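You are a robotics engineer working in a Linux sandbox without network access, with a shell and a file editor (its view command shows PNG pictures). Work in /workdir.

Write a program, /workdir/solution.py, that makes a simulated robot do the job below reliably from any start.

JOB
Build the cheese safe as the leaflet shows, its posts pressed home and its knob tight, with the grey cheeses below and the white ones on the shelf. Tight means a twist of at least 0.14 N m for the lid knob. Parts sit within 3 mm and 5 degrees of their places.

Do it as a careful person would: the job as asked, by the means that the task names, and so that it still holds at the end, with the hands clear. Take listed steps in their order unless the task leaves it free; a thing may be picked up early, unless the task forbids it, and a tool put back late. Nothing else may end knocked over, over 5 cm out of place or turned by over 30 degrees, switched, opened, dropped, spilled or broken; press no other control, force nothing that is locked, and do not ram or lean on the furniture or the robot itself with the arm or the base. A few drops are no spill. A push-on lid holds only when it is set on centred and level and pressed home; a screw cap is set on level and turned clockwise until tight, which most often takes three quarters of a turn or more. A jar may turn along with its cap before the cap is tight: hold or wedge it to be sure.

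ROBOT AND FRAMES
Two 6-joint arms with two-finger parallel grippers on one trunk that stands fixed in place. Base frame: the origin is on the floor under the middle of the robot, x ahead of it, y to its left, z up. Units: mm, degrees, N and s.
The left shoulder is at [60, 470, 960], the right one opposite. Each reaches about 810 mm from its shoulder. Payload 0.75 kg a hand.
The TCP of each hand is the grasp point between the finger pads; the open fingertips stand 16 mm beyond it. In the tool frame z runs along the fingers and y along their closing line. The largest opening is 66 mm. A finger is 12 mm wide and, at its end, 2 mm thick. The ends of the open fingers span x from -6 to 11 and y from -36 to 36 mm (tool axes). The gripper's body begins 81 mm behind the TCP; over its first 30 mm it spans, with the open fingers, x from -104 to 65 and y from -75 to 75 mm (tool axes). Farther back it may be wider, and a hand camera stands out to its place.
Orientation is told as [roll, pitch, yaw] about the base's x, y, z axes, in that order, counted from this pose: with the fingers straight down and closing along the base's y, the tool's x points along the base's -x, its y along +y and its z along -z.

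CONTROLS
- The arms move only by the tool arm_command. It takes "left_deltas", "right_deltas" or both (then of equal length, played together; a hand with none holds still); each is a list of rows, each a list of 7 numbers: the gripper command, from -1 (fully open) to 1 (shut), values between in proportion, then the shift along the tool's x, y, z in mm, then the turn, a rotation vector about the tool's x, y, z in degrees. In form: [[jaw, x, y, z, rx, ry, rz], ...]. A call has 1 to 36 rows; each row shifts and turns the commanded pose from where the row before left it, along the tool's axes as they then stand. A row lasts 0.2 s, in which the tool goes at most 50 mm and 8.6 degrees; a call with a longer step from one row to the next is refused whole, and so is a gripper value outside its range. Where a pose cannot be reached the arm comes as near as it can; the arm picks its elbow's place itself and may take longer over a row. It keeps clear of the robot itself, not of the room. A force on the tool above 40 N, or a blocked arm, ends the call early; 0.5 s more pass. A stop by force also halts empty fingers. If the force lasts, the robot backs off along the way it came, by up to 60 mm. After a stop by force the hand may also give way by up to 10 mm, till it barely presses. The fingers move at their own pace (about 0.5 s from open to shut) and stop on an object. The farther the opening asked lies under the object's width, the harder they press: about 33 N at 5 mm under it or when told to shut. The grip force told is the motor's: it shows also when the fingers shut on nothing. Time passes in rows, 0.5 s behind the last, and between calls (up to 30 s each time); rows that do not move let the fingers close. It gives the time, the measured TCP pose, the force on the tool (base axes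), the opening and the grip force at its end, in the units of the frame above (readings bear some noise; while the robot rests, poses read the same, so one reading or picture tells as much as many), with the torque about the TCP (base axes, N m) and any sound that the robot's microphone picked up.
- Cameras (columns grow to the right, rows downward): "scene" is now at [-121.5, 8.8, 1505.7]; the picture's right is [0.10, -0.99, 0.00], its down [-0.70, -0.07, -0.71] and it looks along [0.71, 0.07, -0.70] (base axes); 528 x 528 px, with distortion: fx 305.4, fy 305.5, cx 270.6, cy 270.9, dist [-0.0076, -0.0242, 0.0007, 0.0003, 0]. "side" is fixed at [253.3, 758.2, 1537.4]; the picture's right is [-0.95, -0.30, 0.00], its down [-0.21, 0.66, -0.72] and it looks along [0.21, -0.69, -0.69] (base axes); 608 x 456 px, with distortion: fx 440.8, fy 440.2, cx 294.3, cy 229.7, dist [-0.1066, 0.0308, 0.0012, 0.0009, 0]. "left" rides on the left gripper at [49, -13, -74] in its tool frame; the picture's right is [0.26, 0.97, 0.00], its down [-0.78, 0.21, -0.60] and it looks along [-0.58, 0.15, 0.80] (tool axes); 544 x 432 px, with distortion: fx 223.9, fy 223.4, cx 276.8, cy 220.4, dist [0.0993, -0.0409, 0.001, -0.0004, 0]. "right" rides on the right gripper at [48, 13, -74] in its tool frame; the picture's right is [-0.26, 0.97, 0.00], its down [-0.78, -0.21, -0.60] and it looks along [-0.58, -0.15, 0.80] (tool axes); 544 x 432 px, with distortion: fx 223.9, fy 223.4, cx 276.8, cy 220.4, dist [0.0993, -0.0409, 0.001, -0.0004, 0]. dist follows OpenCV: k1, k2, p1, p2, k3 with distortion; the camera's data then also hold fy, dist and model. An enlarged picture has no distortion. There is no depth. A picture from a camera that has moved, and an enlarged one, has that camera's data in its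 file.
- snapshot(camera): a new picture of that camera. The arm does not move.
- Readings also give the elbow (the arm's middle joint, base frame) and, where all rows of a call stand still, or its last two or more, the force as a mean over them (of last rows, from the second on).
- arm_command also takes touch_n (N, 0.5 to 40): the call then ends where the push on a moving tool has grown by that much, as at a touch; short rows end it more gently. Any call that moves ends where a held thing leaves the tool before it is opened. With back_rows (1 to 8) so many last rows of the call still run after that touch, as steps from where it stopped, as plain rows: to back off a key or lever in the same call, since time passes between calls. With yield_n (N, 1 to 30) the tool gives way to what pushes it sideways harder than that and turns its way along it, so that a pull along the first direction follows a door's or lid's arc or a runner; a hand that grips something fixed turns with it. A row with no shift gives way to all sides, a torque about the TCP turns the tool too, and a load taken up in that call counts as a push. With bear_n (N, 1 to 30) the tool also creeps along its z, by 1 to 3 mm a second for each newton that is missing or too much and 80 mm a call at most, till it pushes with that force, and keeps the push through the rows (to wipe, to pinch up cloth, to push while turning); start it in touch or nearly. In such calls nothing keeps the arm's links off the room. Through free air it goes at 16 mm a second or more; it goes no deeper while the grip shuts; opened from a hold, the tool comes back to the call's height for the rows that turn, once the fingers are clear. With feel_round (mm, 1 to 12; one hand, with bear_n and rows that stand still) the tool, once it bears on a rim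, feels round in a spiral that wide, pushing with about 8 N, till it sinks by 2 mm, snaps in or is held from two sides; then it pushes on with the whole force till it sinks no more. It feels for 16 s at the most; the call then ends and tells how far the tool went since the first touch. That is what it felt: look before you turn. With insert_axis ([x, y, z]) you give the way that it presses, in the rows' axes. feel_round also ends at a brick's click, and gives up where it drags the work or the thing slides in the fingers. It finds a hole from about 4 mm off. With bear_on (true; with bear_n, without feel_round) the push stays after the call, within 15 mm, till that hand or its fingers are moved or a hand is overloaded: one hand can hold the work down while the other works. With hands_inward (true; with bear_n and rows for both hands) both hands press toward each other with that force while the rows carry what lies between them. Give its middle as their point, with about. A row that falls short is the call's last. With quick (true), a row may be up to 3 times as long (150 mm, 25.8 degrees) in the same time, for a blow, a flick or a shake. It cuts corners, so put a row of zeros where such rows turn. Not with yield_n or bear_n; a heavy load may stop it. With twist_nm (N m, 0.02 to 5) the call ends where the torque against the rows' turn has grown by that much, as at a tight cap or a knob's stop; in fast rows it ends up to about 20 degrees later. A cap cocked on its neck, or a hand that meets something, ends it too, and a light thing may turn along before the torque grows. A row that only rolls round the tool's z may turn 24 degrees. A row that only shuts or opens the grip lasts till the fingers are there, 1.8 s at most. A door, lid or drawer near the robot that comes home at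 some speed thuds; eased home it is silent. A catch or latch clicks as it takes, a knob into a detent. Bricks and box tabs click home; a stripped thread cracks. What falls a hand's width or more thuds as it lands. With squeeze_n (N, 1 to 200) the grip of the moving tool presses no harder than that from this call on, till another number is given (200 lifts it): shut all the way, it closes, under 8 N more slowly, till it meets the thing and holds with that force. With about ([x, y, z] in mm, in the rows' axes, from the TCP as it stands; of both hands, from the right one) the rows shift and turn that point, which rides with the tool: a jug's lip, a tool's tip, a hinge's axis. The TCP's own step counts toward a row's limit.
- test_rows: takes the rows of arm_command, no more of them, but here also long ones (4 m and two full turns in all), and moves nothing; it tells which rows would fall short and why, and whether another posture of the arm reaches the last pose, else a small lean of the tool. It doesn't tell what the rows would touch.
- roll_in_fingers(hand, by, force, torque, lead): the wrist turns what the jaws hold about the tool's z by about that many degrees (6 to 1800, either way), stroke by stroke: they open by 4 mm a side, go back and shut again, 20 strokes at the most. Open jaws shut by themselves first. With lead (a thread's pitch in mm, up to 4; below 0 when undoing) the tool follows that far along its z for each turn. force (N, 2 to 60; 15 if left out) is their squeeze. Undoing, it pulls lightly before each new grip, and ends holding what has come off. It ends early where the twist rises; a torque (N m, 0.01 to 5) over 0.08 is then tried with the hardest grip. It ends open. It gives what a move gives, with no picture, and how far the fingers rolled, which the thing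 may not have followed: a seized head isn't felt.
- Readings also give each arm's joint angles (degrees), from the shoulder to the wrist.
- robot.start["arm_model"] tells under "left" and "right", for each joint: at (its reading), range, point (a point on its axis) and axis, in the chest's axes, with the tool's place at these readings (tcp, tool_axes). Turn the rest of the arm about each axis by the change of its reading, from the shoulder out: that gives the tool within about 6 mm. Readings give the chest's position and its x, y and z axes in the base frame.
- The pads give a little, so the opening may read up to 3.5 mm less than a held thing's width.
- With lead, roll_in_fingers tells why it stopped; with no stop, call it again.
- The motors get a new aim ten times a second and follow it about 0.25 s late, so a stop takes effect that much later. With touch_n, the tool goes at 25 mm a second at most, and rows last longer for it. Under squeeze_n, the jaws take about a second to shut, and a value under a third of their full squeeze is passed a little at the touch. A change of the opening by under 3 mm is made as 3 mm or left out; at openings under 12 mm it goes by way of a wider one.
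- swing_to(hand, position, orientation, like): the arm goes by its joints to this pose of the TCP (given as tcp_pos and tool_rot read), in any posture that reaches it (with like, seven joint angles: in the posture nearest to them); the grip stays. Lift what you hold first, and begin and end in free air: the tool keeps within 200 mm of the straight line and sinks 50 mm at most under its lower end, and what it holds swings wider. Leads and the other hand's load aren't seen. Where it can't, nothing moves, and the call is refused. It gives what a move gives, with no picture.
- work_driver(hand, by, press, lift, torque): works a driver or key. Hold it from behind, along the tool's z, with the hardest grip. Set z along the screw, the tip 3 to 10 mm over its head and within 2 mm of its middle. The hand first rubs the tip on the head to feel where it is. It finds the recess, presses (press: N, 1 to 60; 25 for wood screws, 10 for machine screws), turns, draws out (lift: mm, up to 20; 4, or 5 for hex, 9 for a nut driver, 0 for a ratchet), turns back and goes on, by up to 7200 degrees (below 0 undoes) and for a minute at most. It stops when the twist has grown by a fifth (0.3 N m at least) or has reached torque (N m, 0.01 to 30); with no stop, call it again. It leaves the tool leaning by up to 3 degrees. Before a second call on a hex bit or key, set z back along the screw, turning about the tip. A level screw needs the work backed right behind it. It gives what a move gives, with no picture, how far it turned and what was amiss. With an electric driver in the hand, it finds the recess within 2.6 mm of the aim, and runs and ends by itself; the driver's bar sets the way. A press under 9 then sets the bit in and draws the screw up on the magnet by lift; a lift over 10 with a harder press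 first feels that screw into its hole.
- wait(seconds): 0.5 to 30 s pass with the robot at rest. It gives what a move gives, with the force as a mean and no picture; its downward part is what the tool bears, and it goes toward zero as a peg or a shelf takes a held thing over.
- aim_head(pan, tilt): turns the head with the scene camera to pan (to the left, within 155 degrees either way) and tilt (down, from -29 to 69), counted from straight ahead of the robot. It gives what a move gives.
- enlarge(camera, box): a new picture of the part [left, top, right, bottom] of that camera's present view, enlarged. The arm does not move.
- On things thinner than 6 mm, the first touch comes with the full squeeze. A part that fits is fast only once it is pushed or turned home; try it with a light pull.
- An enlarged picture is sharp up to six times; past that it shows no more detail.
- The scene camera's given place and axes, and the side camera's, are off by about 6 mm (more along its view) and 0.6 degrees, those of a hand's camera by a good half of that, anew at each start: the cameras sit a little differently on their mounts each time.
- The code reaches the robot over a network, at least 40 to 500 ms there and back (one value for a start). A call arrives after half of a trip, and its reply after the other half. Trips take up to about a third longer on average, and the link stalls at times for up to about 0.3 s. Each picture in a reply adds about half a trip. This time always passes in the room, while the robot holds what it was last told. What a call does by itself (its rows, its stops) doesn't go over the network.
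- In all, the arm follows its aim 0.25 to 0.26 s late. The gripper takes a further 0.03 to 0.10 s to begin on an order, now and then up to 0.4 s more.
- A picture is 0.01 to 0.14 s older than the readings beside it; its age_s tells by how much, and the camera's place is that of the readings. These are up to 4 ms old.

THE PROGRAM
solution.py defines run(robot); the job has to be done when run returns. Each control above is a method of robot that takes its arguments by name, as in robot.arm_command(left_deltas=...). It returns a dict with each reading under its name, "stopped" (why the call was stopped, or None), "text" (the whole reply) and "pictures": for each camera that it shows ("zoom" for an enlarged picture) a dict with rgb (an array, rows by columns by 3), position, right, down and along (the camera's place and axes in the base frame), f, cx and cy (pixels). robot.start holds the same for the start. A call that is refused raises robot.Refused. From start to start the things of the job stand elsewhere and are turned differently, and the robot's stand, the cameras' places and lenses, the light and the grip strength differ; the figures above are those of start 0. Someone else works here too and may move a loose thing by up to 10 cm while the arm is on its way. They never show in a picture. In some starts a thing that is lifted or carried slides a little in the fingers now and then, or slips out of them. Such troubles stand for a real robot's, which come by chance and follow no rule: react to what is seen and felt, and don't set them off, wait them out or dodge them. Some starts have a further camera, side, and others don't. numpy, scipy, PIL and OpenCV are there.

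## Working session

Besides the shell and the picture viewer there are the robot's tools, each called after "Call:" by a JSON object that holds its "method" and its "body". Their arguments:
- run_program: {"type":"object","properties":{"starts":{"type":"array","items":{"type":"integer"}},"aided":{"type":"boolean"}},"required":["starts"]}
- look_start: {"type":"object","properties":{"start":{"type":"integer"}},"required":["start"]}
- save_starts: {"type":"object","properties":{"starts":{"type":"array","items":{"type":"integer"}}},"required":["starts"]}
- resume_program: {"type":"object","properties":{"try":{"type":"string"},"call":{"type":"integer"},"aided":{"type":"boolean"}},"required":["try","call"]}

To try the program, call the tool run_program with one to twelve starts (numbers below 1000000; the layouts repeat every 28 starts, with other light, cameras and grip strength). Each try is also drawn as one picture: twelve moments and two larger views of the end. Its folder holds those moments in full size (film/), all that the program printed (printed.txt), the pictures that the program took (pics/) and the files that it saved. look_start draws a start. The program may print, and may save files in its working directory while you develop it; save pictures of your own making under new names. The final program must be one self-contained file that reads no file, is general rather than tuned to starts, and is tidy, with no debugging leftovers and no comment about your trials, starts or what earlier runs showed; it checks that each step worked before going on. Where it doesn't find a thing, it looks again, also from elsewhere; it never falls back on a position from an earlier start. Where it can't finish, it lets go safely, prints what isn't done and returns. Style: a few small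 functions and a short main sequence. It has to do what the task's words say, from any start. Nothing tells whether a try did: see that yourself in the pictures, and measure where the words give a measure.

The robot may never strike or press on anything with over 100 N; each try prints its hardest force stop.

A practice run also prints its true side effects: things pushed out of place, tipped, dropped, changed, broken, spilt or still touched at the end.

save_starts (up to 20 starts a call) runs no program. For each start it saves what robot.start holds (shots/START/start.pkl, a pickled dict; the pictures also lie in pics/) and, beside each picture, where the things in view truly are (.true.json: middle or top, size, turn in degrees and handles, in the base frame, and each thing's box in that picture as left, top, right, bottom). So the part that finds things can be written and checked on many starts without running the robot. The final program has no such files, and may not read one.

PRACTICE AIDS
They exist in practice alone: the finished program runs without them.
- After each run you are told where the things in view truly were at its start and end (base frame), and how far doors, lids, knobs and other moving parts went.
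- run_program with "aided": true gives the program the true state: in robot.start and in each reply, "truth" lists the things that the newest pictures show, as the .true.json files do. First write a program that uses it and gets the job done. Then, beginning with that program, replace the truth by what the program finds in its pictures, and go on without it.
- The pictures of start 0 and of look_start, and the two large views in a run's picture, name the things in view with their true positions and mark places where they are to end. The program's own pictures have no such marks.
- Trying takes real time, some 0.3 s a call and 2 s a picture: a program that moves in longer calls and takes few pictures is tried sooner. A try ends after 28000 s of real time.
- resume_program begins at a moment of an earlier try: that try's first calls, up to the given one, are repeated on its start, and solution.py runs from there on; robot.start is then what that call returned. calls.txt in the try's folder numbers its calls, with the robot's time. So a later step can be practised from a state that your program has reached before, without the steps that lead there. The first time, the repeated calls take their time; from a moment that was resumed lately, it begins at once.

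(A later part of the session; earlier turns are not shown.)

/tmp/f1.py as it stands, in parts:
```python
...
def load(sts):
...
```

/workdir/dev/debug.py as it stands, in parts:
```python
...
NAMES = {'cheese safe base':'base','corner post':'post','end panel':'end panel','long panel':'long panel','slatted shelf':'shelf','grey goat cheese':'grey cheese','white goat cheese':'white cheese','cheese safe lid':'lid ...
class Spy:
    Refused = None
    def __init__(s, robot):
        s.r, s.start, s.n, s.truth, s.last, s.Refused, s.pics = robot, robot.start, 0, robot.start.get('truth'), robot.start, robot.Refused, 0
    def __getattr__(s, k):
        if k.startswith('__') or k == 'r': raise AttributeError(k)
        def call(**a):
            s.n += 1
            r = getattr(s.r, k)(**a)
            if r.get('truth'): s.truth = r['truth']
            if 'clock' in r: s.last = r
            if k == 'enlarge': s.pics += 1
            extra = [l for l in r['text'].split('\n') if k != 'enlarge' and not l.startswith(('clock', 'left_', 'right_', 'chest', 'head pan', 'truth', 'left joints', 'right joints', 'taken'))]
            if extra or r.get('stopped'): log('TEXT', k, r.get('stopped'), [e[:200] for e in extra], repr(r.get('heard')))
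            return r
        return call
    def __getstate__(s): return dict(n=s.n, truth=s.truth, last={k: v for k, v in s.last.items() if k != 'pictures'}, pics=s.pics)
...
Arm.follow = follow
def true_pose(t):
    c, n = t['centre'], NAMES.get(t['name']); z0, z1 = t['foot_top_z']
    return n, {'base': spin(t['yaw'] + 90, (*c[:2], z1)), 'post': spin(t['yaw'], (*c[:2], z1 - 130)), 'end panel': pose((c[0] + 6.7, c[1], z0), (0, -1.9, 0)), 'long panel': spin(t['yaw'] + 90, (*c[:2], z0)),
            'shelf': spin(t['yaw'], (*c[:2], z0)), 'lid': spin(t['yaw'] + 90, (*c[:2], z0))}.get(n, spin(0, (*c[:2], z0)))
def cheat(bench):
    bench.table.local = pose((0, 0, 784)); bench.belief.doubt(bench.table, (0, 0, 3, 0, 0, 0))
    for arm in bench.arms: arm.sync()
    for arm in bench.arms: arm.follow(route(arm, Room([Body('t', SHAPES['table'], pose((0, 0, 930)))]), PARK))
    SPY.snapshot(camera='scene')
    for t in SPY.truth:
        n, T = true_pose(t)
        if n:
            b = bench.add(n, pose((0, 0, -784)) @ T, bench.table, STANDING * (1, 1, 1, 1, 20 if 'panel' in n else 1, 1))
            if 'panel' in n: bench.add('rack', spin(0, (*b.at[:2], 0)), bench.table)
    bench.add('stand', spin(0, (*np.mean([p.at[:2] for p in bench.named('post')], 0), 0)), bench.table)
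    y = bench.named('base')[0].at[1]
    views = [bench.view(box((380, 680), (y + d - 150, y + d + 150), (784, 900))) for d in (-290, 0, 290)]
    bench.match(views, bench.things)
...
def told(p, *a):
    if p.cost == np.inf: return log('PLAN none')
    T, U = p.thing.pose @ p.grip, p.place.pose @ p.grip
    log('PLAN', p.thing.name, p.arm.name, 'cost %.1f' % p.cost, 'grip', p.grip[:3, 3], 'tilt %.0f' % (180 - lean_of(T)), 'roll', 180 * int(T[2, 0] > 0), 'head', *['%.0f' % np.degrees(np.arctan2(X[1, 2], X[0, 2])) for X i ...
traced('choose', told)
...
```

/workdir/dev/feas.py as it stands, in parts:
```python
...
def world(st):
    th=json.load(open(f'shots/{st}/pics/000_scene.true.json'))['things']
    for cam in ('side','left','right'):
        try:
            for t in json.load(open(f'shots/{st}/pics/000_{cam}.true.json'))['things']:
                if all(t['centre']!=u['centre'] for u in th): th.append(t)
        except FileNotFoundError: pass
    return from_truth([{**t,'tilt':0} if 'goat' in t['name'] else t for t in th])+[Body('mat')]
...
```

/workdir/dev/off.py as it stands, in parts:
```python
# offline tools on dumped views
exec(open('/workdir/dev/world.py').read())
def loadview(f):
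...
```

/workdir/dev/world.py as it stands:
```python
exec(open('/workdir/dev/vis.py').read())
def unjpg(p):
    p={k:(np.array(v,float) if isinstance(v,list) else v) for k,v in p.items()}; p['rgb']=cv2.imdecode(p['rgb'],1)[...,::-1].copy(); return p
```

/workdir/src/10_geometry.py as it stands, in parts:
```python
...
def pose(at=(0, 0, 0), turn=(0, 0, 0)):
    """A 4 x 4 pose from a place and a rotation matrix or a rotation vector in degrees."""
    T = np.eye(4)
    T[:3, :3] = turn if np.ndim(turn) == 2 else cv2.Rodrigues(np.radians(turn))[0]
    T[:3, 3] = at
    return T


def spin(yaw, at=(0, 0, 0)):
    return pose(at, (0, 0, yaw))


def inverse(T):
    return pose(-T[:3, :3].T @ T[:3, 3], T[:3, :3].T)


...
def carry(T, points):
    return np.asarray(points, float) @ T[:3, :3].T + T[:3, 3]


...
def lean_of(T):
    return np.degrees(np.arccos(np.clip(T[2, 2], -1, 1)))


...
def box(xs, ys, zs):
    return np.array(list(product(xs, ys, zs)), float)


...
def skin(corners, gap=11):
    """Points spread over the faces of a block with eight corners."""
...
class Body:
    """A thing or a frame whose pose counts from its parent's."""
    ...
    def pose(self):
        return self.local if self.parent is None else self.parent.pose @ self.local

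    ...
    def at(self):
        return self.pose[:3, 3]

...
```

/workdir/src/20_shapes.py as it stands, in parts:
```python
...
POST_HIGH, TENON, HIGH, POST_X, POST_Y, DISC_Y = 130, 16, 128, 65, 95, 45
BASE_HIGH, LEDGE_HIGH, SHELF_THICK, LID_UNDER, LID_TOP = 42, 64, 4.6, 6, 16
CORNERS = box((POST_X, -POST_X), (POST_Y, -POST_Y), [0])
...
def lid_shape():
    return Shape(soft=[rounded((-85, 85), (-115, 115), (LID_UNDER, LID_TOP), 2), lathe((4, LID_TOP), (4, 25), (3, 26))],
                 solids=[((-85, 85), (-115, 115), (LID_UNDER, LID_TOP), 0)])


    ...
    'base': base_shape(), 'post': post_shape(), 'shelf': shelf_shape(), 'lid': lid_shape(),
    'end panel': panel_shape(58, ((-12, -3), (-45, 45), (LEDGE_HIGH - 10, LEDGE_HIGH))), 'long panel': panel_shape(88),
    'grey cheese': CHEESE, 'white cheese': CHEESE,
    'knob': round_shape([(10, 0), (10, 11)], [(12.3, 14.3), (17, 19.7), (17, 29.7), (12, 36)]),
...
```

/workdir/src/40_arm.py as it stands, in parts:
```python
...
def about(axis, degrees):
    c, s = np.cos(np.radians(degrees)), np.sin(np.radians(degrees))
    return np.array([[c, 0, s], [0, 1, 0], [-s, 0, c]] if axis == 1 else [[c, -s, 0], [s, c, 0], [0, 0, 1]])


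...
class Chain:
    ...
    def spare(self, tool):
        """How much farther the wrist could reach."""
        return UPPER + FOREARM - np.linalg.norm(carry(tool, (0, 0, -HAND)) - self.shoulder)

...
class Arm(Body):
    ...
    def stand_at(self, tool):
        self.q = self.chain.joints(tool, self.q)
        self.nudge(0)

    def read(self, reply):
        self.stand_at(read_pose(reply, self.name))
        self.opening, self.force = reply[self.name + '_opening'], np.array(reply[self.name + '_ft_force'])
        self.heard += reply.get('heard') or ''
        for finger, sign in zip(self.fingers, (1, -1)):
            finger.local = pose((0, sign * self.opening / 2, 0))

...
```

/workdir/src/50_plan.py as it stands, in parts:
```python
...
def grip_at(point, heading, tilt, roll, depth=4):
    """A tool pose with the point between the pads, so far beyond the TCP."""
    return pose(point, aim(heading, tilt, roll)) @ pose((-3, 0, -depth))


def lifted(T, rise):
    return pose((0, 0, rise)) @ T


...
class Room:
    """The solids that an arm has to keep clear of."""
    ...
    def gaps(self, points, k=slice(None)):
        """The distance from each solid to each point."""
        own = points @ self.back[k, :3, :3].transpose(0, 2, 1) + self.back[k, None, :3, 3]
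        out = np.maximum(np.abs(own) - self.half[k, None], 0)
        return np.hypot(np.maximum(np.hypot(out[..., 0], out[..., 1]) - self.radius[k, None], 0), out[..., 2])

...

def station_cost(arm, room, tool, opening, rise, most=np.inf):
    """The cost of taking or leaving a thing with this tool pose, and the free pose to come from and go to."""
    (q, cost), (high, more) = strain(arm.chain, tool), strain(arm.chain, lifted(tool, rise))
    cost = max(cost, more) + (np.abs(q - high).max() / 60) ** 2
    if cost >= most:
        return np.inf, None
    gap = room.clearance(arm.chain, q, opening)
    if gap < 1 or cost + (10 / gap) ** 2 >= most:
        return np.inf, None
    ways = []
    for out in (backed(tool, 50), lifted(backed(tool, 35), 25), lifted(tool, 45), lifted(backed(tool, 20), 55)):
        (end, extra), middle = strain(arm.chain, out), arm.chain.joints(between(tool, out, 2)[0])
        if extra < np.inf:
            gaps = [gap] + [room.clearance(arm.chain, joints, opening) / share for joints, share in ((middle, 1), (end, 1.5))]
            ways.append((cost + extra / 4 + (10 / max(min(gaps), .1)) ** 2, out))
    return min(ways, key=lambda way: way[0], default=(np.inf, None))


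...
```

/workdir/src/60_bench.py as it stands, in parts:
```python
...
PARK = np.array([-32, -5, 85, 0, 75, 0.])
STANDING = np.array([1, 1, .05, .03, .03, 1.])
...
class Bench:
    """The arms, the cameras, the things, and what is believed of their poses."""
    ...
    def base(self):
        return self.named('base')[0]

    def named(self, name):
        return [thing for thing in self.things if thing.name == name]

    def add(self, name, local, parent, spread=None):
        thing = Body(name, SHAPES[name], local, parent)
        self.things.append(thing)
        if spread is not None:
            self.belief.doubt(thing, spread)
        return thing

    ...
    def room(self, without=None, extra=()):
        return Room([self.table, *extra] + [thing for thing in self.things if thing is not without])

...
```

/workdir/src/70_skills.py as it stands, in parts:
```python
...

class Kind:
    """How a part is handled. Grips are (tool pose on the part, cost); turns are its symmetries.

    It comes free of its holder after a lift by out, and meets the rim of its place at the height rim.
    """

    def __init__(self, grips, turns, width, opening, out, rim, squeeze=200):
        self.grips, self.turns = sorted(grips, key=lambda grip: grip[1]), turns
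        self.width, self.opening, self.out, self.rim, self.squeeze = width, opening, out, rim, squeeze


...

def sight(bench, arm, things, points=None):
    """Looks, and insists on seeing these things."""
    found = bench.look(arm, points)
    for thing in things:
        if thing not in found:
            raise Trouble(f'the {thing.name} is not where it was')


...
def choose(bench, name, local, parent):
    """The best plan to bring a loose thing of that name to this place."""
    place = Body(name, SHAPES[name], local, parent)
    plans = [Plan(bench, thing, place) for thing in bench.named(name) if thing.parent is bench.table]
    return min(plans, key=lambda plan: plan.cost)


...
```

```bash
cd /workdir && cat dev/feas.py | cut -c1-260; cat dev/ex.py | head -40 | cut -c1-200
```

```text
exec(open('dev/world.py').read())
def solid(xs,ys,zs,r=0): return (np.mean([xs,ys,zs],1),np.diff([xs,ys,zs])[:,0]/2-(r,r,0),r)
SOL=dict(base=[solid((-85,85),(-115,115),(-42,0))],post=[solid((-12,12),(-12,12),(0,128))],end=[solid((-3,3),(-58,58),(0,128)),solid((-12,0),(-45,45),(54,64))],long=[solid((-3,3),(-88,88),(0,128))],
 rack=[solid((-14,14),(-40,40),(0,20))],stand=[solid((-16,16),(-110,110),(0,17))],shelf=[solid((-90,90),(-50,50),(0,8)),solid((-9,9),(-9,9),(0,42),9)],lid=[solid((-85,85),(-115,115),(0,16))],
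 grey=[solid((-24.5,24.5),(-24.5,24.5),(0,32),24.5)],knob=[solid((-17,17),(-17,17),(0,36),17)],mat=[solid((350,1000),(-900,900),(700,784))])
SOL['white']=SOL['grey']
def lattice(c,gap=12):
    c=c.reshape(2,2,2,3);n=[int(np.linalg.norm(np.diff(c,axis=k),axis=-1).max()/gap)+2 for k in range(3)]
    u=box(*[np.linspace(0,1,k) for k in n]);u=u[((u==0)|(u==1)).any(1)];w=np.stack([1-u,u],2)
    return np.einsum('ni,nj,nk,ijkd->nd',w[:,0],w[:,1],w[:,2],c)
def taper(a,b): return np.stack([box(*a).reshape(2,2,3),box(*b).reshape(2,2,3)],2).reshape(8,3)
FING=[taper(((-2,8.1),(0,1.5),(15.7,)),((-22,19),(5.8,26),(-40,))),taper(((-22,19),(5.8,26),(-40,)),((-28,30),(6,28),(-56,))),box((-26,28),(6,24),(-81,-56))]
BODY=[box((-28,28),(-75,75),(-104,-80)),box((44,66),(-23,23),(-95,-72)),taper(((-104,-60),(-31,31),(-96,)),((-100,-56),(-31,31),(-132,))),box((-58,28),(-21,21),(-136,-104))]
FP=np.vstack([lattice(b,10) for b in FING]);BP=np.vstack([lattice(b,14) for b in BODY])
def hand_points(op):
    f=FP+(0,op/2,0);return np.vstack([f,f*(1,-1,1),BP])
class Room:
    def __init__(s,bodies):
        S=[(inverse(b.pose@pose(c)),h,r) for b in bodies for c,h,r in SOL[b.name]]
        s.T=np.array([x[0] for x in S]);s.h=np.array([x[1] for x in S]);s.r=np.array([x[2] for x in S])
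    def gaps(s,p,k=slice(None)):
        d=np.abs(p@s.T[k,:3,:3].transpose(0,2,1)+s.T[k,None,:3,3])-s.h[k,None]
        a=np.hypot(np.maximum(d[...,0],0),np.maximum(d[...,1],0))-s.r[k,None]
        return np.hypot(np.maximum(a,0),np.maximum(d[...,2],0))
    def clear(s,T,op,elbow):
        P=hand_points(op);w=carry(T,(0,0,-200));arm=np.vstack([np.linspace(carry(T,(0,0,-150)),w,3),np.linspace(w,elbow,8)])
        k=s.gaps(carry(T,[(0,0,-70)]))[:,0]<150
        g=s.gaps(carry(T,P),k).min(0,initial=99)
        return min((g*np.interp(P[:,2],(-40,10),(1,2.5))).min(),s.gaps(arm).min()-36)
CH=dict(L=Chain((60,470,960)),R=Chain((60,-470,960)))
def aim(az,tilt,roll=0): return about(2,az)@about(1,-tilt)@DOWN@about(2,roll)
def reach(ch,T):
    q=ch.joints(T)
    if q is None: return None,-1,0
    far=606-np.linalg.norm(carry(T,(0,0,-HAND))-ch.shoulder)
    lim=min((q-LIMITS[:,0]).min(),(LIMITS[:,1]-q).min(),q[4]-8)
    return q,far,lim
def rate(ch,room,T,op,up):
    q,far,lim=reach(ch,T)
    if q is None or lim<2: return None
    q2,far2,lim2=reach(ch,pose((0,0,up))@T)
    if q2 is None or lim2<2 or abs(q2-q).max()>90: return None
    c=room.clear(T,op,ch.links(q)[1][2])
    if c<=1: return None
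    far=min(far,far2);lim=min(lim,lim2)
    return dict(cost=(10/c)**2+(12/far)**2+(6/lim)**2,c=c,far=far,lim=lim,q=q)
def best(B,body,target,grips,op,up0,up1,sym,arms='LR',only=None):
    room=Room(B);old=body.local;body.local=target;room2=Room(B);body.local=old;out=[]
    for a in arms:
      for tag,G in grips:
        pk=[(r,y) for y in sym if (r:=rate(CH[a],room,old@spin(y)@G,op,up0))] if only!='place' else [(dict(cost=0,c=99,far=99,lim=99,q=None),0)]
        if not pk: continue
        pl=[(r,y) for y in sym if (r:=rate(CH[a],room2,target@spin(y)@G,op,up1))] if only!='pick' else [(dict(cost=0,c=99,far=99,lim=99,q=None),0)]
        for (r,y) in pk:
            for (s,z) in pl:
                if only or abs(r['q']-s['q']).max()<170: out.append((r['cost']+s['cost'],a,tag,y,z,r,s))
    if not out: return 'NONE'
    c,a,tag,y,z,r,s=min(out,key=lambda o:o[0])
    return '%.1f %s %s az%d>%d c%.0f/%.0f f%.0f/%.0f'%(c,a,tag,y,z,min(r['c'],99),min(s['c'],99),r['far'],s['far'])
def G(at,az,tilt,roll,depth=6): return pose(at,aim(az,tilt,roll))@pose((-2,0,-depth))
TILT=range(0,91,10)
def world(st):
    th=json.load(open(f'shots/{st}/pics/000_scene.true.json'))['things']
    for cam in ('side','left','right'):
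        try:
            for t in json.load(open(f'shots/{st}/pics/000_{cam}.true.json'))['things']:
                if all(t['centre']!=u['centre'] for u in th): th.append(t)
        except FileNotFoundError: pass
    return from_truth([{**t,'tilt':0} if 'goat' in t['name'] else t for t in th])+[Body('mat')]
def study(st,shift,late=False):
    B=world(st);by=lambda n:sorted([b for b in B if b.name==n],key=lambda b:-b.at[1]);base=by('base')[0];print('start',st,'y0',base.at[1],shift)
    def do(tag,b,loc,*a,**k):
        T=base.pose@loc;r=best(B,b,T,*a,**k)
        if r=='NONE' or float(r.split()[0])>6: r+='   PICK '+best(B,b,T,*a,only='pick',**k)+' PLACE '+best(B,b,T,*a,only='place',**k)
        print('  ',tag,r);b.local=T
    P=by('post')
    for b,(x,y) in zip([P[0],P[3],P[1],P[2]],((65,95),(65,-95),(-65,95),(-65,-95))):
        if late: b.local=base.pose@pose((x,y,0));continue
        do('post',b,pose((x,y,0)),[((t,r,h),G((0,0,h),0,t,r)) for t in TILT for r in (0,180) for h in (110,)],44,35,35,range(0,360,90))
    old=base.pose;base.local=pose((*shift[:2],0))@base.local@spin(shift[2])
    for b in P: b.local=base.pose@inverse(old)@b.local
    cg=[((t,r),G((0,0,17),0,t,r)) for t in range(20,70,8) for r in (0,180)]
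    for b,y in zip(by('grey'),(-45,45)): do('grey',b,pose((0,y,0)),cg,64,40,30,range(-180,180,10))
    for b,s in zip(by('end'),(1,-1)): do('end',b,spin(90*s,(0,95*s,0)),[((t,r,y,az),G((0,y,119),az,t,r)) for t in TILT for r in (0,180) for y in (-40,-20,0,20,40) for az in (90,-90)],24,35,135,[0])
    do('shelf',by('shelf')[0],spin(90,(0,0,64)),[((t,r,az),G((0,0,31),az,t,r)) for t in range(20,80,10) for r in (0,180) for az in range(0,180,10)],36,20,75,[0,180])
    for b,y in zip(by('white'),(-45,45)): do('white',b,pose((0,y,69)),cg,64,40,30,range(-180,180,10))
    Ls=by('long')
    if base.at[1]<0: Ls=Ls[::-1]
    for b,x in zip(Ls,(65,-65)):
        b.local=b.local@pose(turn=(0,-5,0))
        do('long',b,pose((x,0,0)),[((t,r,y),G((0,y,119),90,t,r)) for t in TILT for r in (0,180) for y in (-70,-50,-25,0,25,50)],24,25,135,[0,180])
    do('lid',by('lid')[0],pose((0,0,122)),[((t,r,az),pose((0,0,19),aim(az,t,r))@pose((-3+5*np.cos(np.radians(r))*-1,0,-15.7))) for t in range(20,70,10) for r in (0,180) for az in range(0,180,10)],24,20,20,[0,180])
    do('knob',by('knob')[0],pose((0,0,138)),[((t,r),G((0,0,26),0,t,r)) for t in range(20,70,8) for r in (0,180)],50,30,25,range(-180,180,10))
if __name__=='__main__':
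    ys={}
    for st in range(28): ys.setdefault([b for b in world(st) if b.name=='base'][0].at[1],[]).append(st)
    print(ys,len(hand_points(20)))
    for y in (-70,30,130): study(ys[y][0],(0,0,0))
import numpy as np, cv2, pickle, time
from scipy.spatial.transform import Rotation as Rot
np.set_printoptions(precision=1,suppress=True,linewidth=200)
R0=np.diag([-1.,1,-1])
def rot(rpy): return Rot.from_euler('xyz',rpy,degrees=True).as_matrix()@R0
def rpy(R): return Rot.from_matrix(R@R0).as_euler('xyz',degrees=True)
def tool(az,tilt,roll=0):
    return Rot.from_euler('ZY',[az,-tilt],degrees=True).as_matrix()@R0@Rot.from_euler('z',roll,degrees=True).as_matrix()
class Arm:
    def __init__(s,robot,side):
        s.r=robot; s.side=side; s.jaw=-1; s.upd(robot.start); s.cp,s.cR=s.p,s.R
    def upd(s,r):
        s.last=r; s.p=np.array(r[s.side+'_tcp_pos']); s.R=rot(r[s.side+'_tool_rot']); s.q=r[s.side+'_joint angles']; s.F=np.array(r[s.side+'_ft_force'])
    def show(s,tag=''):
        r=s.last
        print(tag,s.side,'t',r['clock'],'p',s.p,'err',s.p-s.cp,np.degrees(Rot.from_matrix(s.R@s.cR.T).as_rotvec()),'q',s.q,'F',s.F,'T',r[s.side+'_torque'],'op',r[s.side+'_opening'],r[s.side+'_grasp_fo
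    def swing(s,p,R):
        s.upd(s.r.swing_to(hand=s.side,position=list(map(float,p)),orientation=list(map(float,rpy(R))))); s.cp,s.cR=np.array(p,float),R; s.show('swing')
    def go(s,p,R=None,step=30,jaw=None,still=1,**kw):
        if jaw is not None: s.jaw=jaw
        p=np.array(p,float); R=s.cR if R is None else R
        rv=Rot.from_matrix(s.cR.T@R).as_rotvec()
        n=max(1,int(np.ceil(max(np.linalg.norm(p-s.cp)/step,np.degrees(np.linalg.norm(rv))/7))))
        rows=[];Rc=s.cR
        for i in range(n):
            rows.append([s.jaw,*map(float,Rc.T@(p-s.cp)/n),*map(float,np.degrees(rv)/n)]); Rc=Rc@Rot.from_rotvec(rv/n).as_matrix()
        rows+=[[s.jaw,0,0,0,0,0,0]]*still
        s.upd(s.r.arm_command(**{s.side+'_deltas':rows},**kw)); s.cp,s.cR=p,R; s.show('go')
        return s.last
def zoom_at(robot,cam,pic,P,mag):
    d=np.array(P)-pic['position']; u=pic['cx']+pic['f']*(d@pic['right'])/(d@pic['along']); v=pic['cy']+pic['f']*(d@pic['down'])/(d@pic['along'])
    h,w=pic['rgb'].shape[:2]; a,b=w/mag/2,h/mag/2
    u=np.clip(u,a,w-a);v=np.clip(v,b,h-b)
    return robot.enlarge(camera=cam,box=[float(u-a),float(v-b),float(u+a),float(v+b)])['pictures']['zoom']
```

```bash
cd /workdir && python3 - <<'E'
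import re
s=open('src/70_skills.py').read()
a=s.index('class Kind:'); b=s.index('def sight(')
new='''HOVER = 14


class Kind:
    """How a part is handled. Grips are (tool pose on the part, cost); turns are its symmetries.

    It comes free of its holder after a lift by out, and meets the rim of its place at the height rim. Where the
    reach demands it, it may be taken with skewed jaws, or be left to slide the last of the way down its grooves.
    """

    def __init__(self, grips, turns, width, opening, out, rim, squeeze=200, skews=(0,), slides=(0,)):
        self.grips, self.turns = sorted(grips, key=lambda grip: grip[1]), turns
        self.width, self.opening, self.out, self.rim, self.squeeze = width, opening, out, rim, squeeze
        self.skews, self.slides = skews, slides


def leaning(points, headings, tilts, rolls=(180, 0), depth=4):
    """Grips from these points, headings and tilts; those with the camera on top see more and are preferred."""
    return [(grip_at(point, heading, tilt, roll, depth), cost + (roll == 0))
            for (point, cost), heading, tilt, roll in product(points, headings, tilts, rolls)]


def rail_grips(places, headings):
    return leaning([((0, y, HIGH - 9), abs(y) / 50) for y in places], headings, range(0, 81, 10), depth=7)


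QUARTERS, ANY_TURN = range(0, 360, 90), range(0, 360, 10)
POST_FOOT = Kind(leaning([((0, 0, z), z / 30) for z in (25, 45, 65)], QUARTERS, range(30, 81, 10)), [0], 24, 44, 0, 0)
ROUND = Kind(leaning([((0, 0, 17), 0)], [0], range(12, 70, 8)), ANY_TURN, 49, 64, 40, 0, squeeze=4)
KINDS = {
    'post': Kind(leaning([((0, 0, z), z / 200) for z in (60, 85, 110)], [0], range(30, 81, 10), [180]),
                 QUARTERS, 24, 44, 28, TENON),
    'grey cheese': ROUND, 'white cheese': ROUND,
    'end panel': Kind(rail_grips(range(-40, 41, 20), (90, -90)), [0], 6, 24, 32, POST_HIGH, slides=(0, 10, 20)),
    'long panel': Kind(rail_grips(range(-75, 76, 25), [90]), (0, 180), 6, 26, 32, POST_HIGH,
                       skews=(0, 5, -5, 8, -8), slides=(0, 10, 20, 30)),
    'shelf': Kind(leaning([((0, 0, 32), 0)], range(0, 180, 10), range(20, 71, 10), depth=6),
                  (0, 180), 18, 36, 25, POST_HIGH - LEDGE_HIGH),
    'lid': Kind(leaning([((0, 0, 24), 0)], range(0, 180, 10), range(20, 61, 8), depth=11), (0, 180), 8, 26, 25, LID_UNDER),
    'knob': Kind(leaning([((0, 0, 25), 0)], [0], range(20, 61, 8)), ANY_TURN, 34, 52, 30, STUD, squeeze=18)}


class Plan:
    """Which arm takes a thing by which grip, and which of the equal poses of its place it goes to."""

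    def __init__(self, bench, thing, place, kind=None, arms=None, most=np.inf):
        self.thing, self.kind, self.cost = thing, kind or KINDS[thing.name], most
        kind, rooms = self.kind, (bench.room(thing, extra=[place]), bench.room())
        for (grip, cost), arm in product(kind.grips, arms or bench.arms):
            ends = [(lifted(grip, slide), kind.rim + HOVER - slide, slide / 8) for slide in kind.slides]
            more, last, end, way_out = self.station(arm, rooms[0], place, ends, self.cost - cost)
            starts = [(pose(grip[:3, 3], about(2, skew) @ grip[:3, :3]), kind.out, abs(skew) / 3) for skew in kind.skews]
            rest, first, start, way_in = self.station(arm, rooms[1], thing, starts, self.cost - cost - more)
            if cost + more + rest < self.cost:
                self.cost, self.arm, self.entry, self.exit = cost + more + rest, arm, way_in, way_out
                self.grip, self.pick, self.slide = spin(first) @ grip, spin(first) @ start, end[2, 3] - grip[2, 3]
                self.place = Body(place.name, place.shape, place.local @ spin(last - first), place.parent)

    def station(self, arm, room, body, choices, most):
        """The cheapest of these tool poses on the body, in any of its turns, and the free way to it."""
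        best = np.inf, None, None, None
        for (grip, rise, extra), turn in product(choices, self.kind.turns if most > 0 else ()):
            tool = body.pose @ spin(turn) @ grip
            cost, free = station_cost(arm, room, tool, self.kind.opening, rise, min(best[0], most) - extra)
            if cost + extra < best[0]:
                best = cost + extra, turn, grip, inverse(tool) @ free
        return best

    def tool(self, rise=0, aside=(0, 0)):
        """The tool pose that holds the thing so far over its place."""
        return pose((*aside, rise)) @ self.place.pose @ inverse(self.thing.local)

    def height(self):
        return self.thing.at[2] - self.place.at[2]


'''
s=s[:a]+new+s[b:]
s=s.replace('''    plans = [Plan(bench, thing, place) for thing in bench.named(name) if thing.parent is bench.table]
    return min(plans, key=lambda plan: plan.cost)''','''    plans = [Plan(bench, thing, place, most=60) for thing in bench.named(name) if thing.parent is bench.table]
    return min(plans, key=lambda plan: plan.cost)''')
open('src/70_skills.py','w').write(s)
s=open('src/20_shapes.py').read()
s=s.replace("BASE_HIGH, LEDGE_HIGH, SHELF_THICK, LID_UNDER, LID_TOP = 42, 64, 4.6, 6, 16","BASE_HIGH, LEDGE_HIGH, SHELF_THICK, LID_UNDER, LID_TOP, STUD = 42, 64, 4.6, 6, 16, 10")
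s=s.replace("solids=[((-85, 85), (-115, 115), (LID_UNDER, LID_TOP), 0)])","solids=[((-85, 85), (-115, 115), (LID_UNDER, LID_TOP - 3), 0)])")
open('src/20_shapes.py','w').write(s)
E
cat > dev/plans.py <<'E'
exec(open('/workdir/dev/world.py').read())
exec(open('/workdir/dev/debug.py').read().split('class Spy')[0])
_d=open('/workdir/dev/debug.py').read(); exec(_d[_d.index('def true_pose'):_d.index('def cheat')])
def truths(st):
    th=[]
    for cam in ('scene','side','left','right'):
        try:
            for t in json.load(open(f'/workdir/shots/{st}/pics/000_{cam}.true.json'))['things']:
                if all(t['centre']!=u['centre'] for u in th): th.append(t)
        except FileNotFoundError: pass
    return th
class FakeRobot:
    def __init__(s,st): s.start=pickle.load(open(f'/workdir/shots/{st}/start.pkl','rb'))
def fake(st):
    bench=Bench(FakeRobot(st)); bench.table.local=pose((0,0,784))
    for t in truths(st):
        n,T=true_pose(t)
        if n:
            if 'cheese' in n: T[2,3]=784
            b=bench.add(n,pose((0,0,-784))@T,bench.table,STANDING)
            if 'panel' in n: bench.add('rack',spin(0,(*b.at[:2],0)),bench.table)
    bench.add('stand',spin(0,(*np.mean([p.at[:2] for p in bench.named('post')],0),0)),bench.table)
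    for a in bench.arms: a.stand_at(a.chain.tool(PARK))
    return bench
def tell(p,t):
    if not hasattr(p,'arm'): return print('  ',p.thing.name,'NONE','%.1fs'%t)
    T,U=p.thing.pose@p.pick,lifted(p.place.pose@p.grip,p.slide)
    print('  ',p.thing.name,p.arm.name[0],'cost %.1f'%p.cost,'grip',p.grip[:3,3].round(),'tilt %.0f'%(180-lean_of(T)),'roll',180*int(T[2,0]>0),'head',*['%.0f'%np.degrees(np.arctan2(X[1,2],X[0,2])) for X in (T,U)],'spare',*['%.0f'%p.arm.chain.spare(X) for X in (T,U,lifted(U,p.kind.rim+HOVER-p.slide))],'slide %.0f'%p.slide,'%.1fs'%t)
def study(st,posts=False,way=42):
    b=fake(st); base=b.base; print('start',st,'y0',base.at[1],len(b.things))
    def do(name,local,parent):
        t=time.time(); p=choose(b,name,local,parent); tell(p,time.time()-t); p.thing.local,p.thing.parent=local,parent; return p.thing
    for c,p in zip(CORNERS,b.named('post')):
        if posts: do('post',pose(c),base)
        else: p.local,p.parent=pose(c),base
    base.local=pose((-way,0,0))@base.local
    for y in (-45,45): do('grey cheese',pose((0,y,0)),base)
    for s in (1,-1): do('end panel',spin(90*s,(0,95*s,0)),base)
    shelf=do('shelf',spin(90,(0,0,LEDGE_HIGH)),base)
    for y in (-45,45): do('white cheese',pose((y,0,SHELF_THICK)),shelf)
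    for x in (65,-65): do('long panel',pose((x,0,0)),base)
    lid=do('lid',pose((0,0,POST_HIGH-LID_UNDER)),base)
    do('knob',pose((0,0,LID_TOP)),lid)
if __name__=='__main__':
    for st in sys.argv[1:]: study(int(st))
E
(python3 dev/plans.py 22 6 3 > /tmp/p1 &  python3 dev/plans.py 0 1 > /tmp/p2; wait); cat /tmp/p1 /tmp/p2
```

```text
start 22 y0 -70.0 21
   grey cheese r cost 6.7 grip [-3. -4. 18.] tilt 44 roll 180 head 50 -40 spare 34 39 38 slide 0 0.7s
   grey cheese NONE 0.3s
   end panel l cost 4.3 grip [ -0.  27. 121.] tilt 50 roll 180 head -88 -0 spare 49 64 21 slide 20 0.7s
   end panel r cost 1.0 grip [ -0.  -6. 124.] tilt 30 roll 180 head 87 0 spare 55 113 48 slide 0 0.1s
   shelf l cost 8.1 grip [-1. -2. 38.] tilt 50 roll 0 head 60 -30 spare 148 34 15 slide 0 0.5s
   white cheese l cost 5.6 grip [ 0.  1. 22.] tilt 52 roll 0 head -90 -60 spare 186 14 12 slide 0 0.7s
   white cheese NONE 0.3s
   long panel r cost 10.8 grip [ -0. -58. 120.] tilt 60 roll 180 head 82 90 spare 18 46 10 slide 20 0.8s
   long panel l cost 8.8 grip [  0.  58. 120.] tilt 60 roll 180 head -82 -90 spare 20 95 55 slide 20 1.0s
   lid r cost 1.9 grip [-3. -7. 32.] tilt 28 roll 180 head -115 70 spare 163 48 40 slide 0 0.4s
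   knob r cost 0.6 grip [-4.  3. 26.] tilt 44 roll 180 head -40 70 spare 179 88 79 slide 0 0.3s
start 6 y0 -20.0 21
   grey cheese l cost 4.5 grip [-5. -1. 18.] tilt 44 roll 180 head 10 -40 spare 252 42 41 slide 0 0.7s
   grey cheese NONE 0.3s
   end panel l cost 1.9 grip [ -0.   7. 122.] tilt 40 roll 180 head -88 0 spare 47 77 21 slide 0 0.6s
   end panel r cost 1.4 grip [ -0.  -6. 124.] tilt 30 roll 180 head 87 0 spare 46 80 19 slide 0 0.1s
   shelf l cost 1.7 grip [-2. -6. 35.] tilt 40 roll 180 head 70 -20 spare 159 39 18 slide 0 0.3s
   white cheese l cost 2.8 grip [ 0.  1. 22.] tilt 52 roll 0 head -90 -70 spare 210 42 40 slide 0 0.7s
   white cheese NONE 0.3s
   long panel r cost 10.9 grip [ -0. -83. 119.] tilt 70 roll 180 head 82 90 spare 23 47 19 slide 30 0.8s
   long panel l cost 8.4 grip [  0.   8. 120.] tilt 60 roll 180 head -82 -90 spare 20 97 55 slide 10 1.0s
   lid r cost 2.1 grip [-3. -9. 30.] tilt 44 roll 180 head 60 70 spare 277 68 62 slide 0 0.5s
   knob r cost 0.6 grip [-3. -4. 26.] tilt 44 roll 180 head 50 20 spare 155 62 54 slide 0 0.3s
start 3 y0 30.0 21
   grey cheese l cost 2.1 grip [-2.  4. 18.] tilt 44 roll 180 head -60 -90 spare 312 34 33 slide 0 0.8s
   grey cheese l cost 5.5 grip [-0. -2. 22.] tilt 12 roll 0 head -90 0 spare 99 24 22 slide 0 0.3s
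   end panel l cost 1.2 grip [ -0.   6. 124.] tilt 30 roll 180 head -87 -0 spare 48 87 25 slide 0 0.6s
   end panel r cost 2.4 grip [ -0.  -7. 122.] tilt 40 roll 180 head 88 -0 spare 44 69 15 slide 0 0.2s
   shelf l cost 0.9 grip [-2. -5. 36.] tilt 30 roll 180 head 70 -20 spare 188 48 23 slide 0 0.2s
   white cheese l cost 2.6 grip [-1. -1. 22.] tilt 52 roll 0 head 30 -70 spare 221 75 72 slide 0 1.0s
   white cheese l cost 58.1 grip [-2.  3. 20.] tilt 12 roll 180 head -60 -80 spare 153 16 12 slide 0 0.4s
   long panel l cost 11.0 grip [  0.  83. 119.] tilt 70 roll 180 head -82 -90 spare 22 50 22 slide 30 0.8s
   long panel r cost 8.5 grip [ -0.  -8. 120.] tilt 60 roll 180 head 82 90 spare 19 90 50 slide 10 1.0s
   lid r cost 2.2 grip [-3. -9. 30.] tilt 44 roll 180 head 73 70 spare 248 38 32 slide 0 0.6s
   knob r cost 0.9 grip [-4.  2. 26.] tilt 44 roll 180 head -30 30 spare 141 35 28 slide 0 0.3s
start 0 y0 80.0 21
   grey cheese l cost 1.7 grip [-5. -2. 18.] tilt 44 roll 180 head 20 -90 spare 313 62 62 slide 0 1.1s
   grey cheese l cost 5.9 grip [ 0. -0. 22.] tilt 36 roll 0 head -50 50 spare 184 25 23 slide 0 0.4s
   end panel l cost 0.9 grip [ -0.   6. 124.] tilt 30 roll 180 head -87 -0 spare 56 119 54 slide 0 0.6s
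   end panel r cost 4.9 grip [ -0.  -5. 125.] tilt 60 roll 0 head 89 0 spare 47 62 22 slide 10 0.3s
   shelf l cost 0.6 grip [-1. -6. 36.] tilt 30 roll 180 head 80 -10 spare 188 74 48 slide 0 0.2s
   white cheese l cost 2.6 grip [ 0.  1. 22.] tilt 52 roll 0 head -100 -80 spare 212 87 85 slide 0 1.0s
   white cheese l cost 5.9 grip [ 2.  1. 22.] tilt 12 roll 0 head 30 -90 spare 160 35 31 slide 0 0.4s
   long panel l cost 10.5 grip [  0.  58. 120.] tilt 60 roll 180 head -82 -90 spare 17 49 13 slide 20 0.8s
   long panel r cost 8.9 grip [ -0. -58. 120.] tilt 60 roll 180 head 82 90 spare 19 88 50 slide 20 1.0s
   lid r cost 3.6 grip [-3. -6. 33.] tilt 52 roll 0 head 55 60 spare 265 32 27 slide 0 0.7s
   knob r cost 2.1 grip [-1. -1. 30.] tilt 52 roll 0 head 60 50 spare 143 27 20 slide 0 0.5s
start 1 y0 130.0 21
   grey cheese l cost 1.5 grip [-2.  5. 18.] tilt 44 roll 180 head -70 -90 spare 324 87 87 slide 0 1.0s
   grey cheese l cost 2.2 grip [-2.  3. 20.] tilt 12 roll 180 head -60 90 spare 157 30 27 slide 0 0.4s
   end panel l cost 0.9 grip [ -0.   6. 124.] tilt 30 roll 180 head -87 -0 spare 59 147 79 slide 0 0.7s
   end panel r cost 6.7 grip [ -0. -48. 119.] tilt 70 roll 180 head 89 -0 spare 50 51 20 slide 0 0.4s
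   shelf l cost 0.6 grip [ 0. -6. 36.] tilt 30 roll 180 head 90 -0 spare 182 97 70 slide 0 0.2s
   white cheese l cost 2.5 grip [-1.  1. 22.] tilt 52 roll 0 head -60 -80 spare 230 112 110 slide 0 1.1s
   white cheese l cost 2.9 grip [ 1.  4. 20.] tilt 12 roll 180 head -110 60 spare 210 37 33 slide 0 0.4s
   long panel l cost 10.0 grip [  0.   8. 120.] tilt 60 roll 180 head -82 -90 spare 17 51 13 slide 10 0.9s
   long panel r cost 10.3 grip [ -0. -83. 120.] tilt 60 roll 180 head 82 90 spare 15 73 35 slide 20 1.1s
   lid NONE 0.8s
   knob r cost 11.9 grip [-2.  0. 30.] tilt 60 roll 0 head -10 50 spare 163 10 4 slide 0 0.4s
```

```bash
cd /workdir && python3 - <<'E'
s=open('src/70_skills.py').read()
s=s.replace("more, last, end, way_out = self.station(arm, rooms[0], place, ends, self.cost - cost)","more, last, end, way_out = self.station(arm, rooms[0], place, ends, kind.release, self.cost - cost)")
s=s.replace("self.station(arm, rooms[1], thing, starts, self.cost - cost - more)","self.station(arm, rooms[1], thing, starts, kind.opening, self.cost - cost - more)")
s=s.replace("def station(self, arm, room, body, choices, most):","def station(self, arm, room, body, choices, opening, most):")
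s=s.replace("station_cost(arm, room, tool, self.kind.opening, rise,","station_cost(arm, room, tool, opening, rise,")
s=s.replace("self.skews, self.slides = skews, slides","self.skews, self.slides, self.release = skews, slides, width + 10")
s=s.replace("ROUND = Kind(leaning([((0, 0, 17), 0)], [0], range(12, 70, 8)),","ROUND = Kind(leaning([((0, 0, 18), 0)], [0], range(12, 70, 8), depth=8),")
open('src/70_skills.py','w').write(s)
E
cat > /tmp/a.py <<'E'
exec(open('/workdir/dev/plans.py').read().split("if __name__")[0])
for st in range(28):
    b=fake(st); base=b.base
    P=carry(pose((-42,0,0))@base.pose,skin(box((-85,85),(-115,115),(-40,0)),5))
    out=[(round(Room([t]).gaps(P).min()),t.name) for t in b.things if t.name not in('base','post')]
    print(st,base.at[1],sorted(out)[:3])
E
python3 /tmp/a.py; (python3 dev/plans.py 22 6 3 > /tmp/p1 &  python3 dev/plans.py 0 1 > /tmp/p2; wait); cat /tmp/p1 /tmp/p2 | grep -E "start|cheese"
```

```text
0 80.0 [(9, 'white cheese'), (12, 'stand'), (23, 'lid')]
1 130.0 [(12, 'stand'), (19, 'white cheese'), (31, 'grey cheese')]
2 30.0 [(12, 'stand'), (32, 'white cheese'), (35, 'grey cheese')]
3 30.0 [(12, 'stand'), (31, 'grey cheese'), (47, 'end panel')]
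4 30.0 [(12, 'stand'), (13, 'lid'), (28, 'grey cheese')]
5 30.0 [(12, 'stand'), (37, 'grey cheese'), (47, 'end panel')]
6 -20.0 [(12, 'stand'), (19, 'white cheese'), (31, 'grey cheese')]
7 30.0 [(12, 'stand'), (31, 'grey cheese'), (32, 'white cheese')]
8 30.0 [(12, 'stand'), (24, 'grey cheese'), (32, 'white cheese')]
9 30.0 [(12, 'stand'), (31, 'grey cheese'), (47, 'end panel')]
10 30.0 [(12, 'stand'), (31, 'grey cheese'), (32, 'white cheese')]
11 30.0 [(12, 'stand'), (31, 'grey cheese'), (47, 'end panel')]
12 80.0 [(12, 'stand'), (17, 'grey cheese'), (47, 'end panel')]
13 30.0 [(12, 'stand'), (31, 'grey cheese'), (32, 'white cheese')]
14 80.0 [(12, 'stand'), (31, 'grey cheese'), (47, 'end panel')]
15 30.0 [(12, 'stand'), (32, 'white cheese'), (47, 'end panel')]
16 -20.0 [(12, 'stand'), (31, 'grey cheese'), (32, 'lid')]
17 30.0 [(12, 'stand'), (31, 'grey cheese'), (32, 'white cheese')]
18 130.0 [(12, 'stand'), (31, 'grey cheese'), (32, 'white cheese')]
19 130.0 [(12, 'stand'), (31, 'grey cheese'), (39, 'lid')]
20 30.0 [(12, 'stand'), (30, 'white cheese'), (31, 'grey cheese')]
21 30.0 [(12, 'stand'), (19, 'grey cheese'), (32, 'white cheese')]
22 -70.0 [(12, 'stand'), (31, 'grey cheese'), (32, 'white cheese')]
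23 30.0 [(12, 'stand'), (31, 'grey cheese'), (32, 'white cheese')]
24 30.0 [(12, 'stand'), (20, 'grey cheese'), (32, 'white cheese')]
25 30.0 [(12, 'stand'), (21, 'grey cheese'), (47, 'end panel')]
26 30.0 [(12, 'stand'), (31, 'grey cheese'), (47, 'end panel')]
27 30.0 [(12, 'stand'), (30, 'grey cheese'), (32, 'white cheese')]
start 22 y0 -70.0 21
   grey cheese r cost 3.6 grip [-5. -6. 22.] tilt 44 roll 180 head 50 -40 spare 36 38 37 slide 0 0.8s
   grey cheese NONE 0.4s
   white cheese l cost 6.8 grip [ 0.  4. 25.] tilt 52 roll 0 head -90 -70 spare 187 9 7 slide 0 0.7s
   white cheese NONE 0.4s
start 6 y0 -20.0 21
   grey cheese l cost 2.1 grip [-8. -0. 22.] tilt 44 roll 180 head 0 -40 spare 274 45 44 slide 0 0.6s
   grey cheese NONE 0.3s
   white cheese l cost 2.5 grip [ 0.  4. 25.] tilt 52 roll 0 head -90 -70 spare 212 44 42 slide 0 0.8s
   white cheese NONE 0.3s
start 3 y0 30.0 21
   grey cheese l cost 1.8 grip [-4.  7. 22.] tilt 44 roll 180 head -60 -90 spare 314 35 35 slide 0 0.8s
   grey cheese l cost 6.5 grip [-0. -1. 26.] tilt 12 roll 0 head -90 0 spare 99 24 22 slide 0 0.3s
   white cheese l cost 2.2 grip [-4. -2. 25.] tilt 52 roll 0 head 30 -80 spare 222 60 58 slide 0 0.9s
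   white cheese l cost 10.8 grip [ 1.  0. 26.] tilt 12 roll 0 head 10 -70 spare 151 15 11 slide 0 0.4s
start 0 y0 80.0 21
   grey cheese l cost 1.3 grip [-5. -5. 23.] tilt 36 roll 180 head 50 -90 spare 242 50 49 slide 0 0.9s
   grey cheese l cost 4.1 grip [-1.  2. 26.] tilt 36 roll 0 head -50 50 spare 186 24 22 slide 0 0.4s
   white cheese l cost 1.8 grip [-4. -4. 24.] tilt 20 roll 180 head 40 -70 spare 171 21 17 slide 0 0.8s
   white cheese l cost 8.5 grip [ 1.  5. 25.] tilt 12 roll 180 head -100 40 spare 189 20 16 slide 0 0.4s
start 1 y0 130.0 21
   grey cheese l cost 1.2 grip [ 1.  7. 23.] tilt 36 roll 180 head -100 -90 spare 256 77 75 slide 0 0.9s
   grey cheese l cost 1.6 grip [-2.  4. 25.] tilt 12 roll 180 head -60 90 spare 157 28 26 slide 0 0.4s
   white cheese l cost 1.2 grip [-1.  5. 24.] tilt 20 roll 180 head -80 -70 spare 167 51 47 slide 0 0.7s
   white cheese l cost 1.6 grip [ 2.  5. 24.] tilt 20 roll 180 head -110 60 spare 210 33 30 slide 0 0.4s
```

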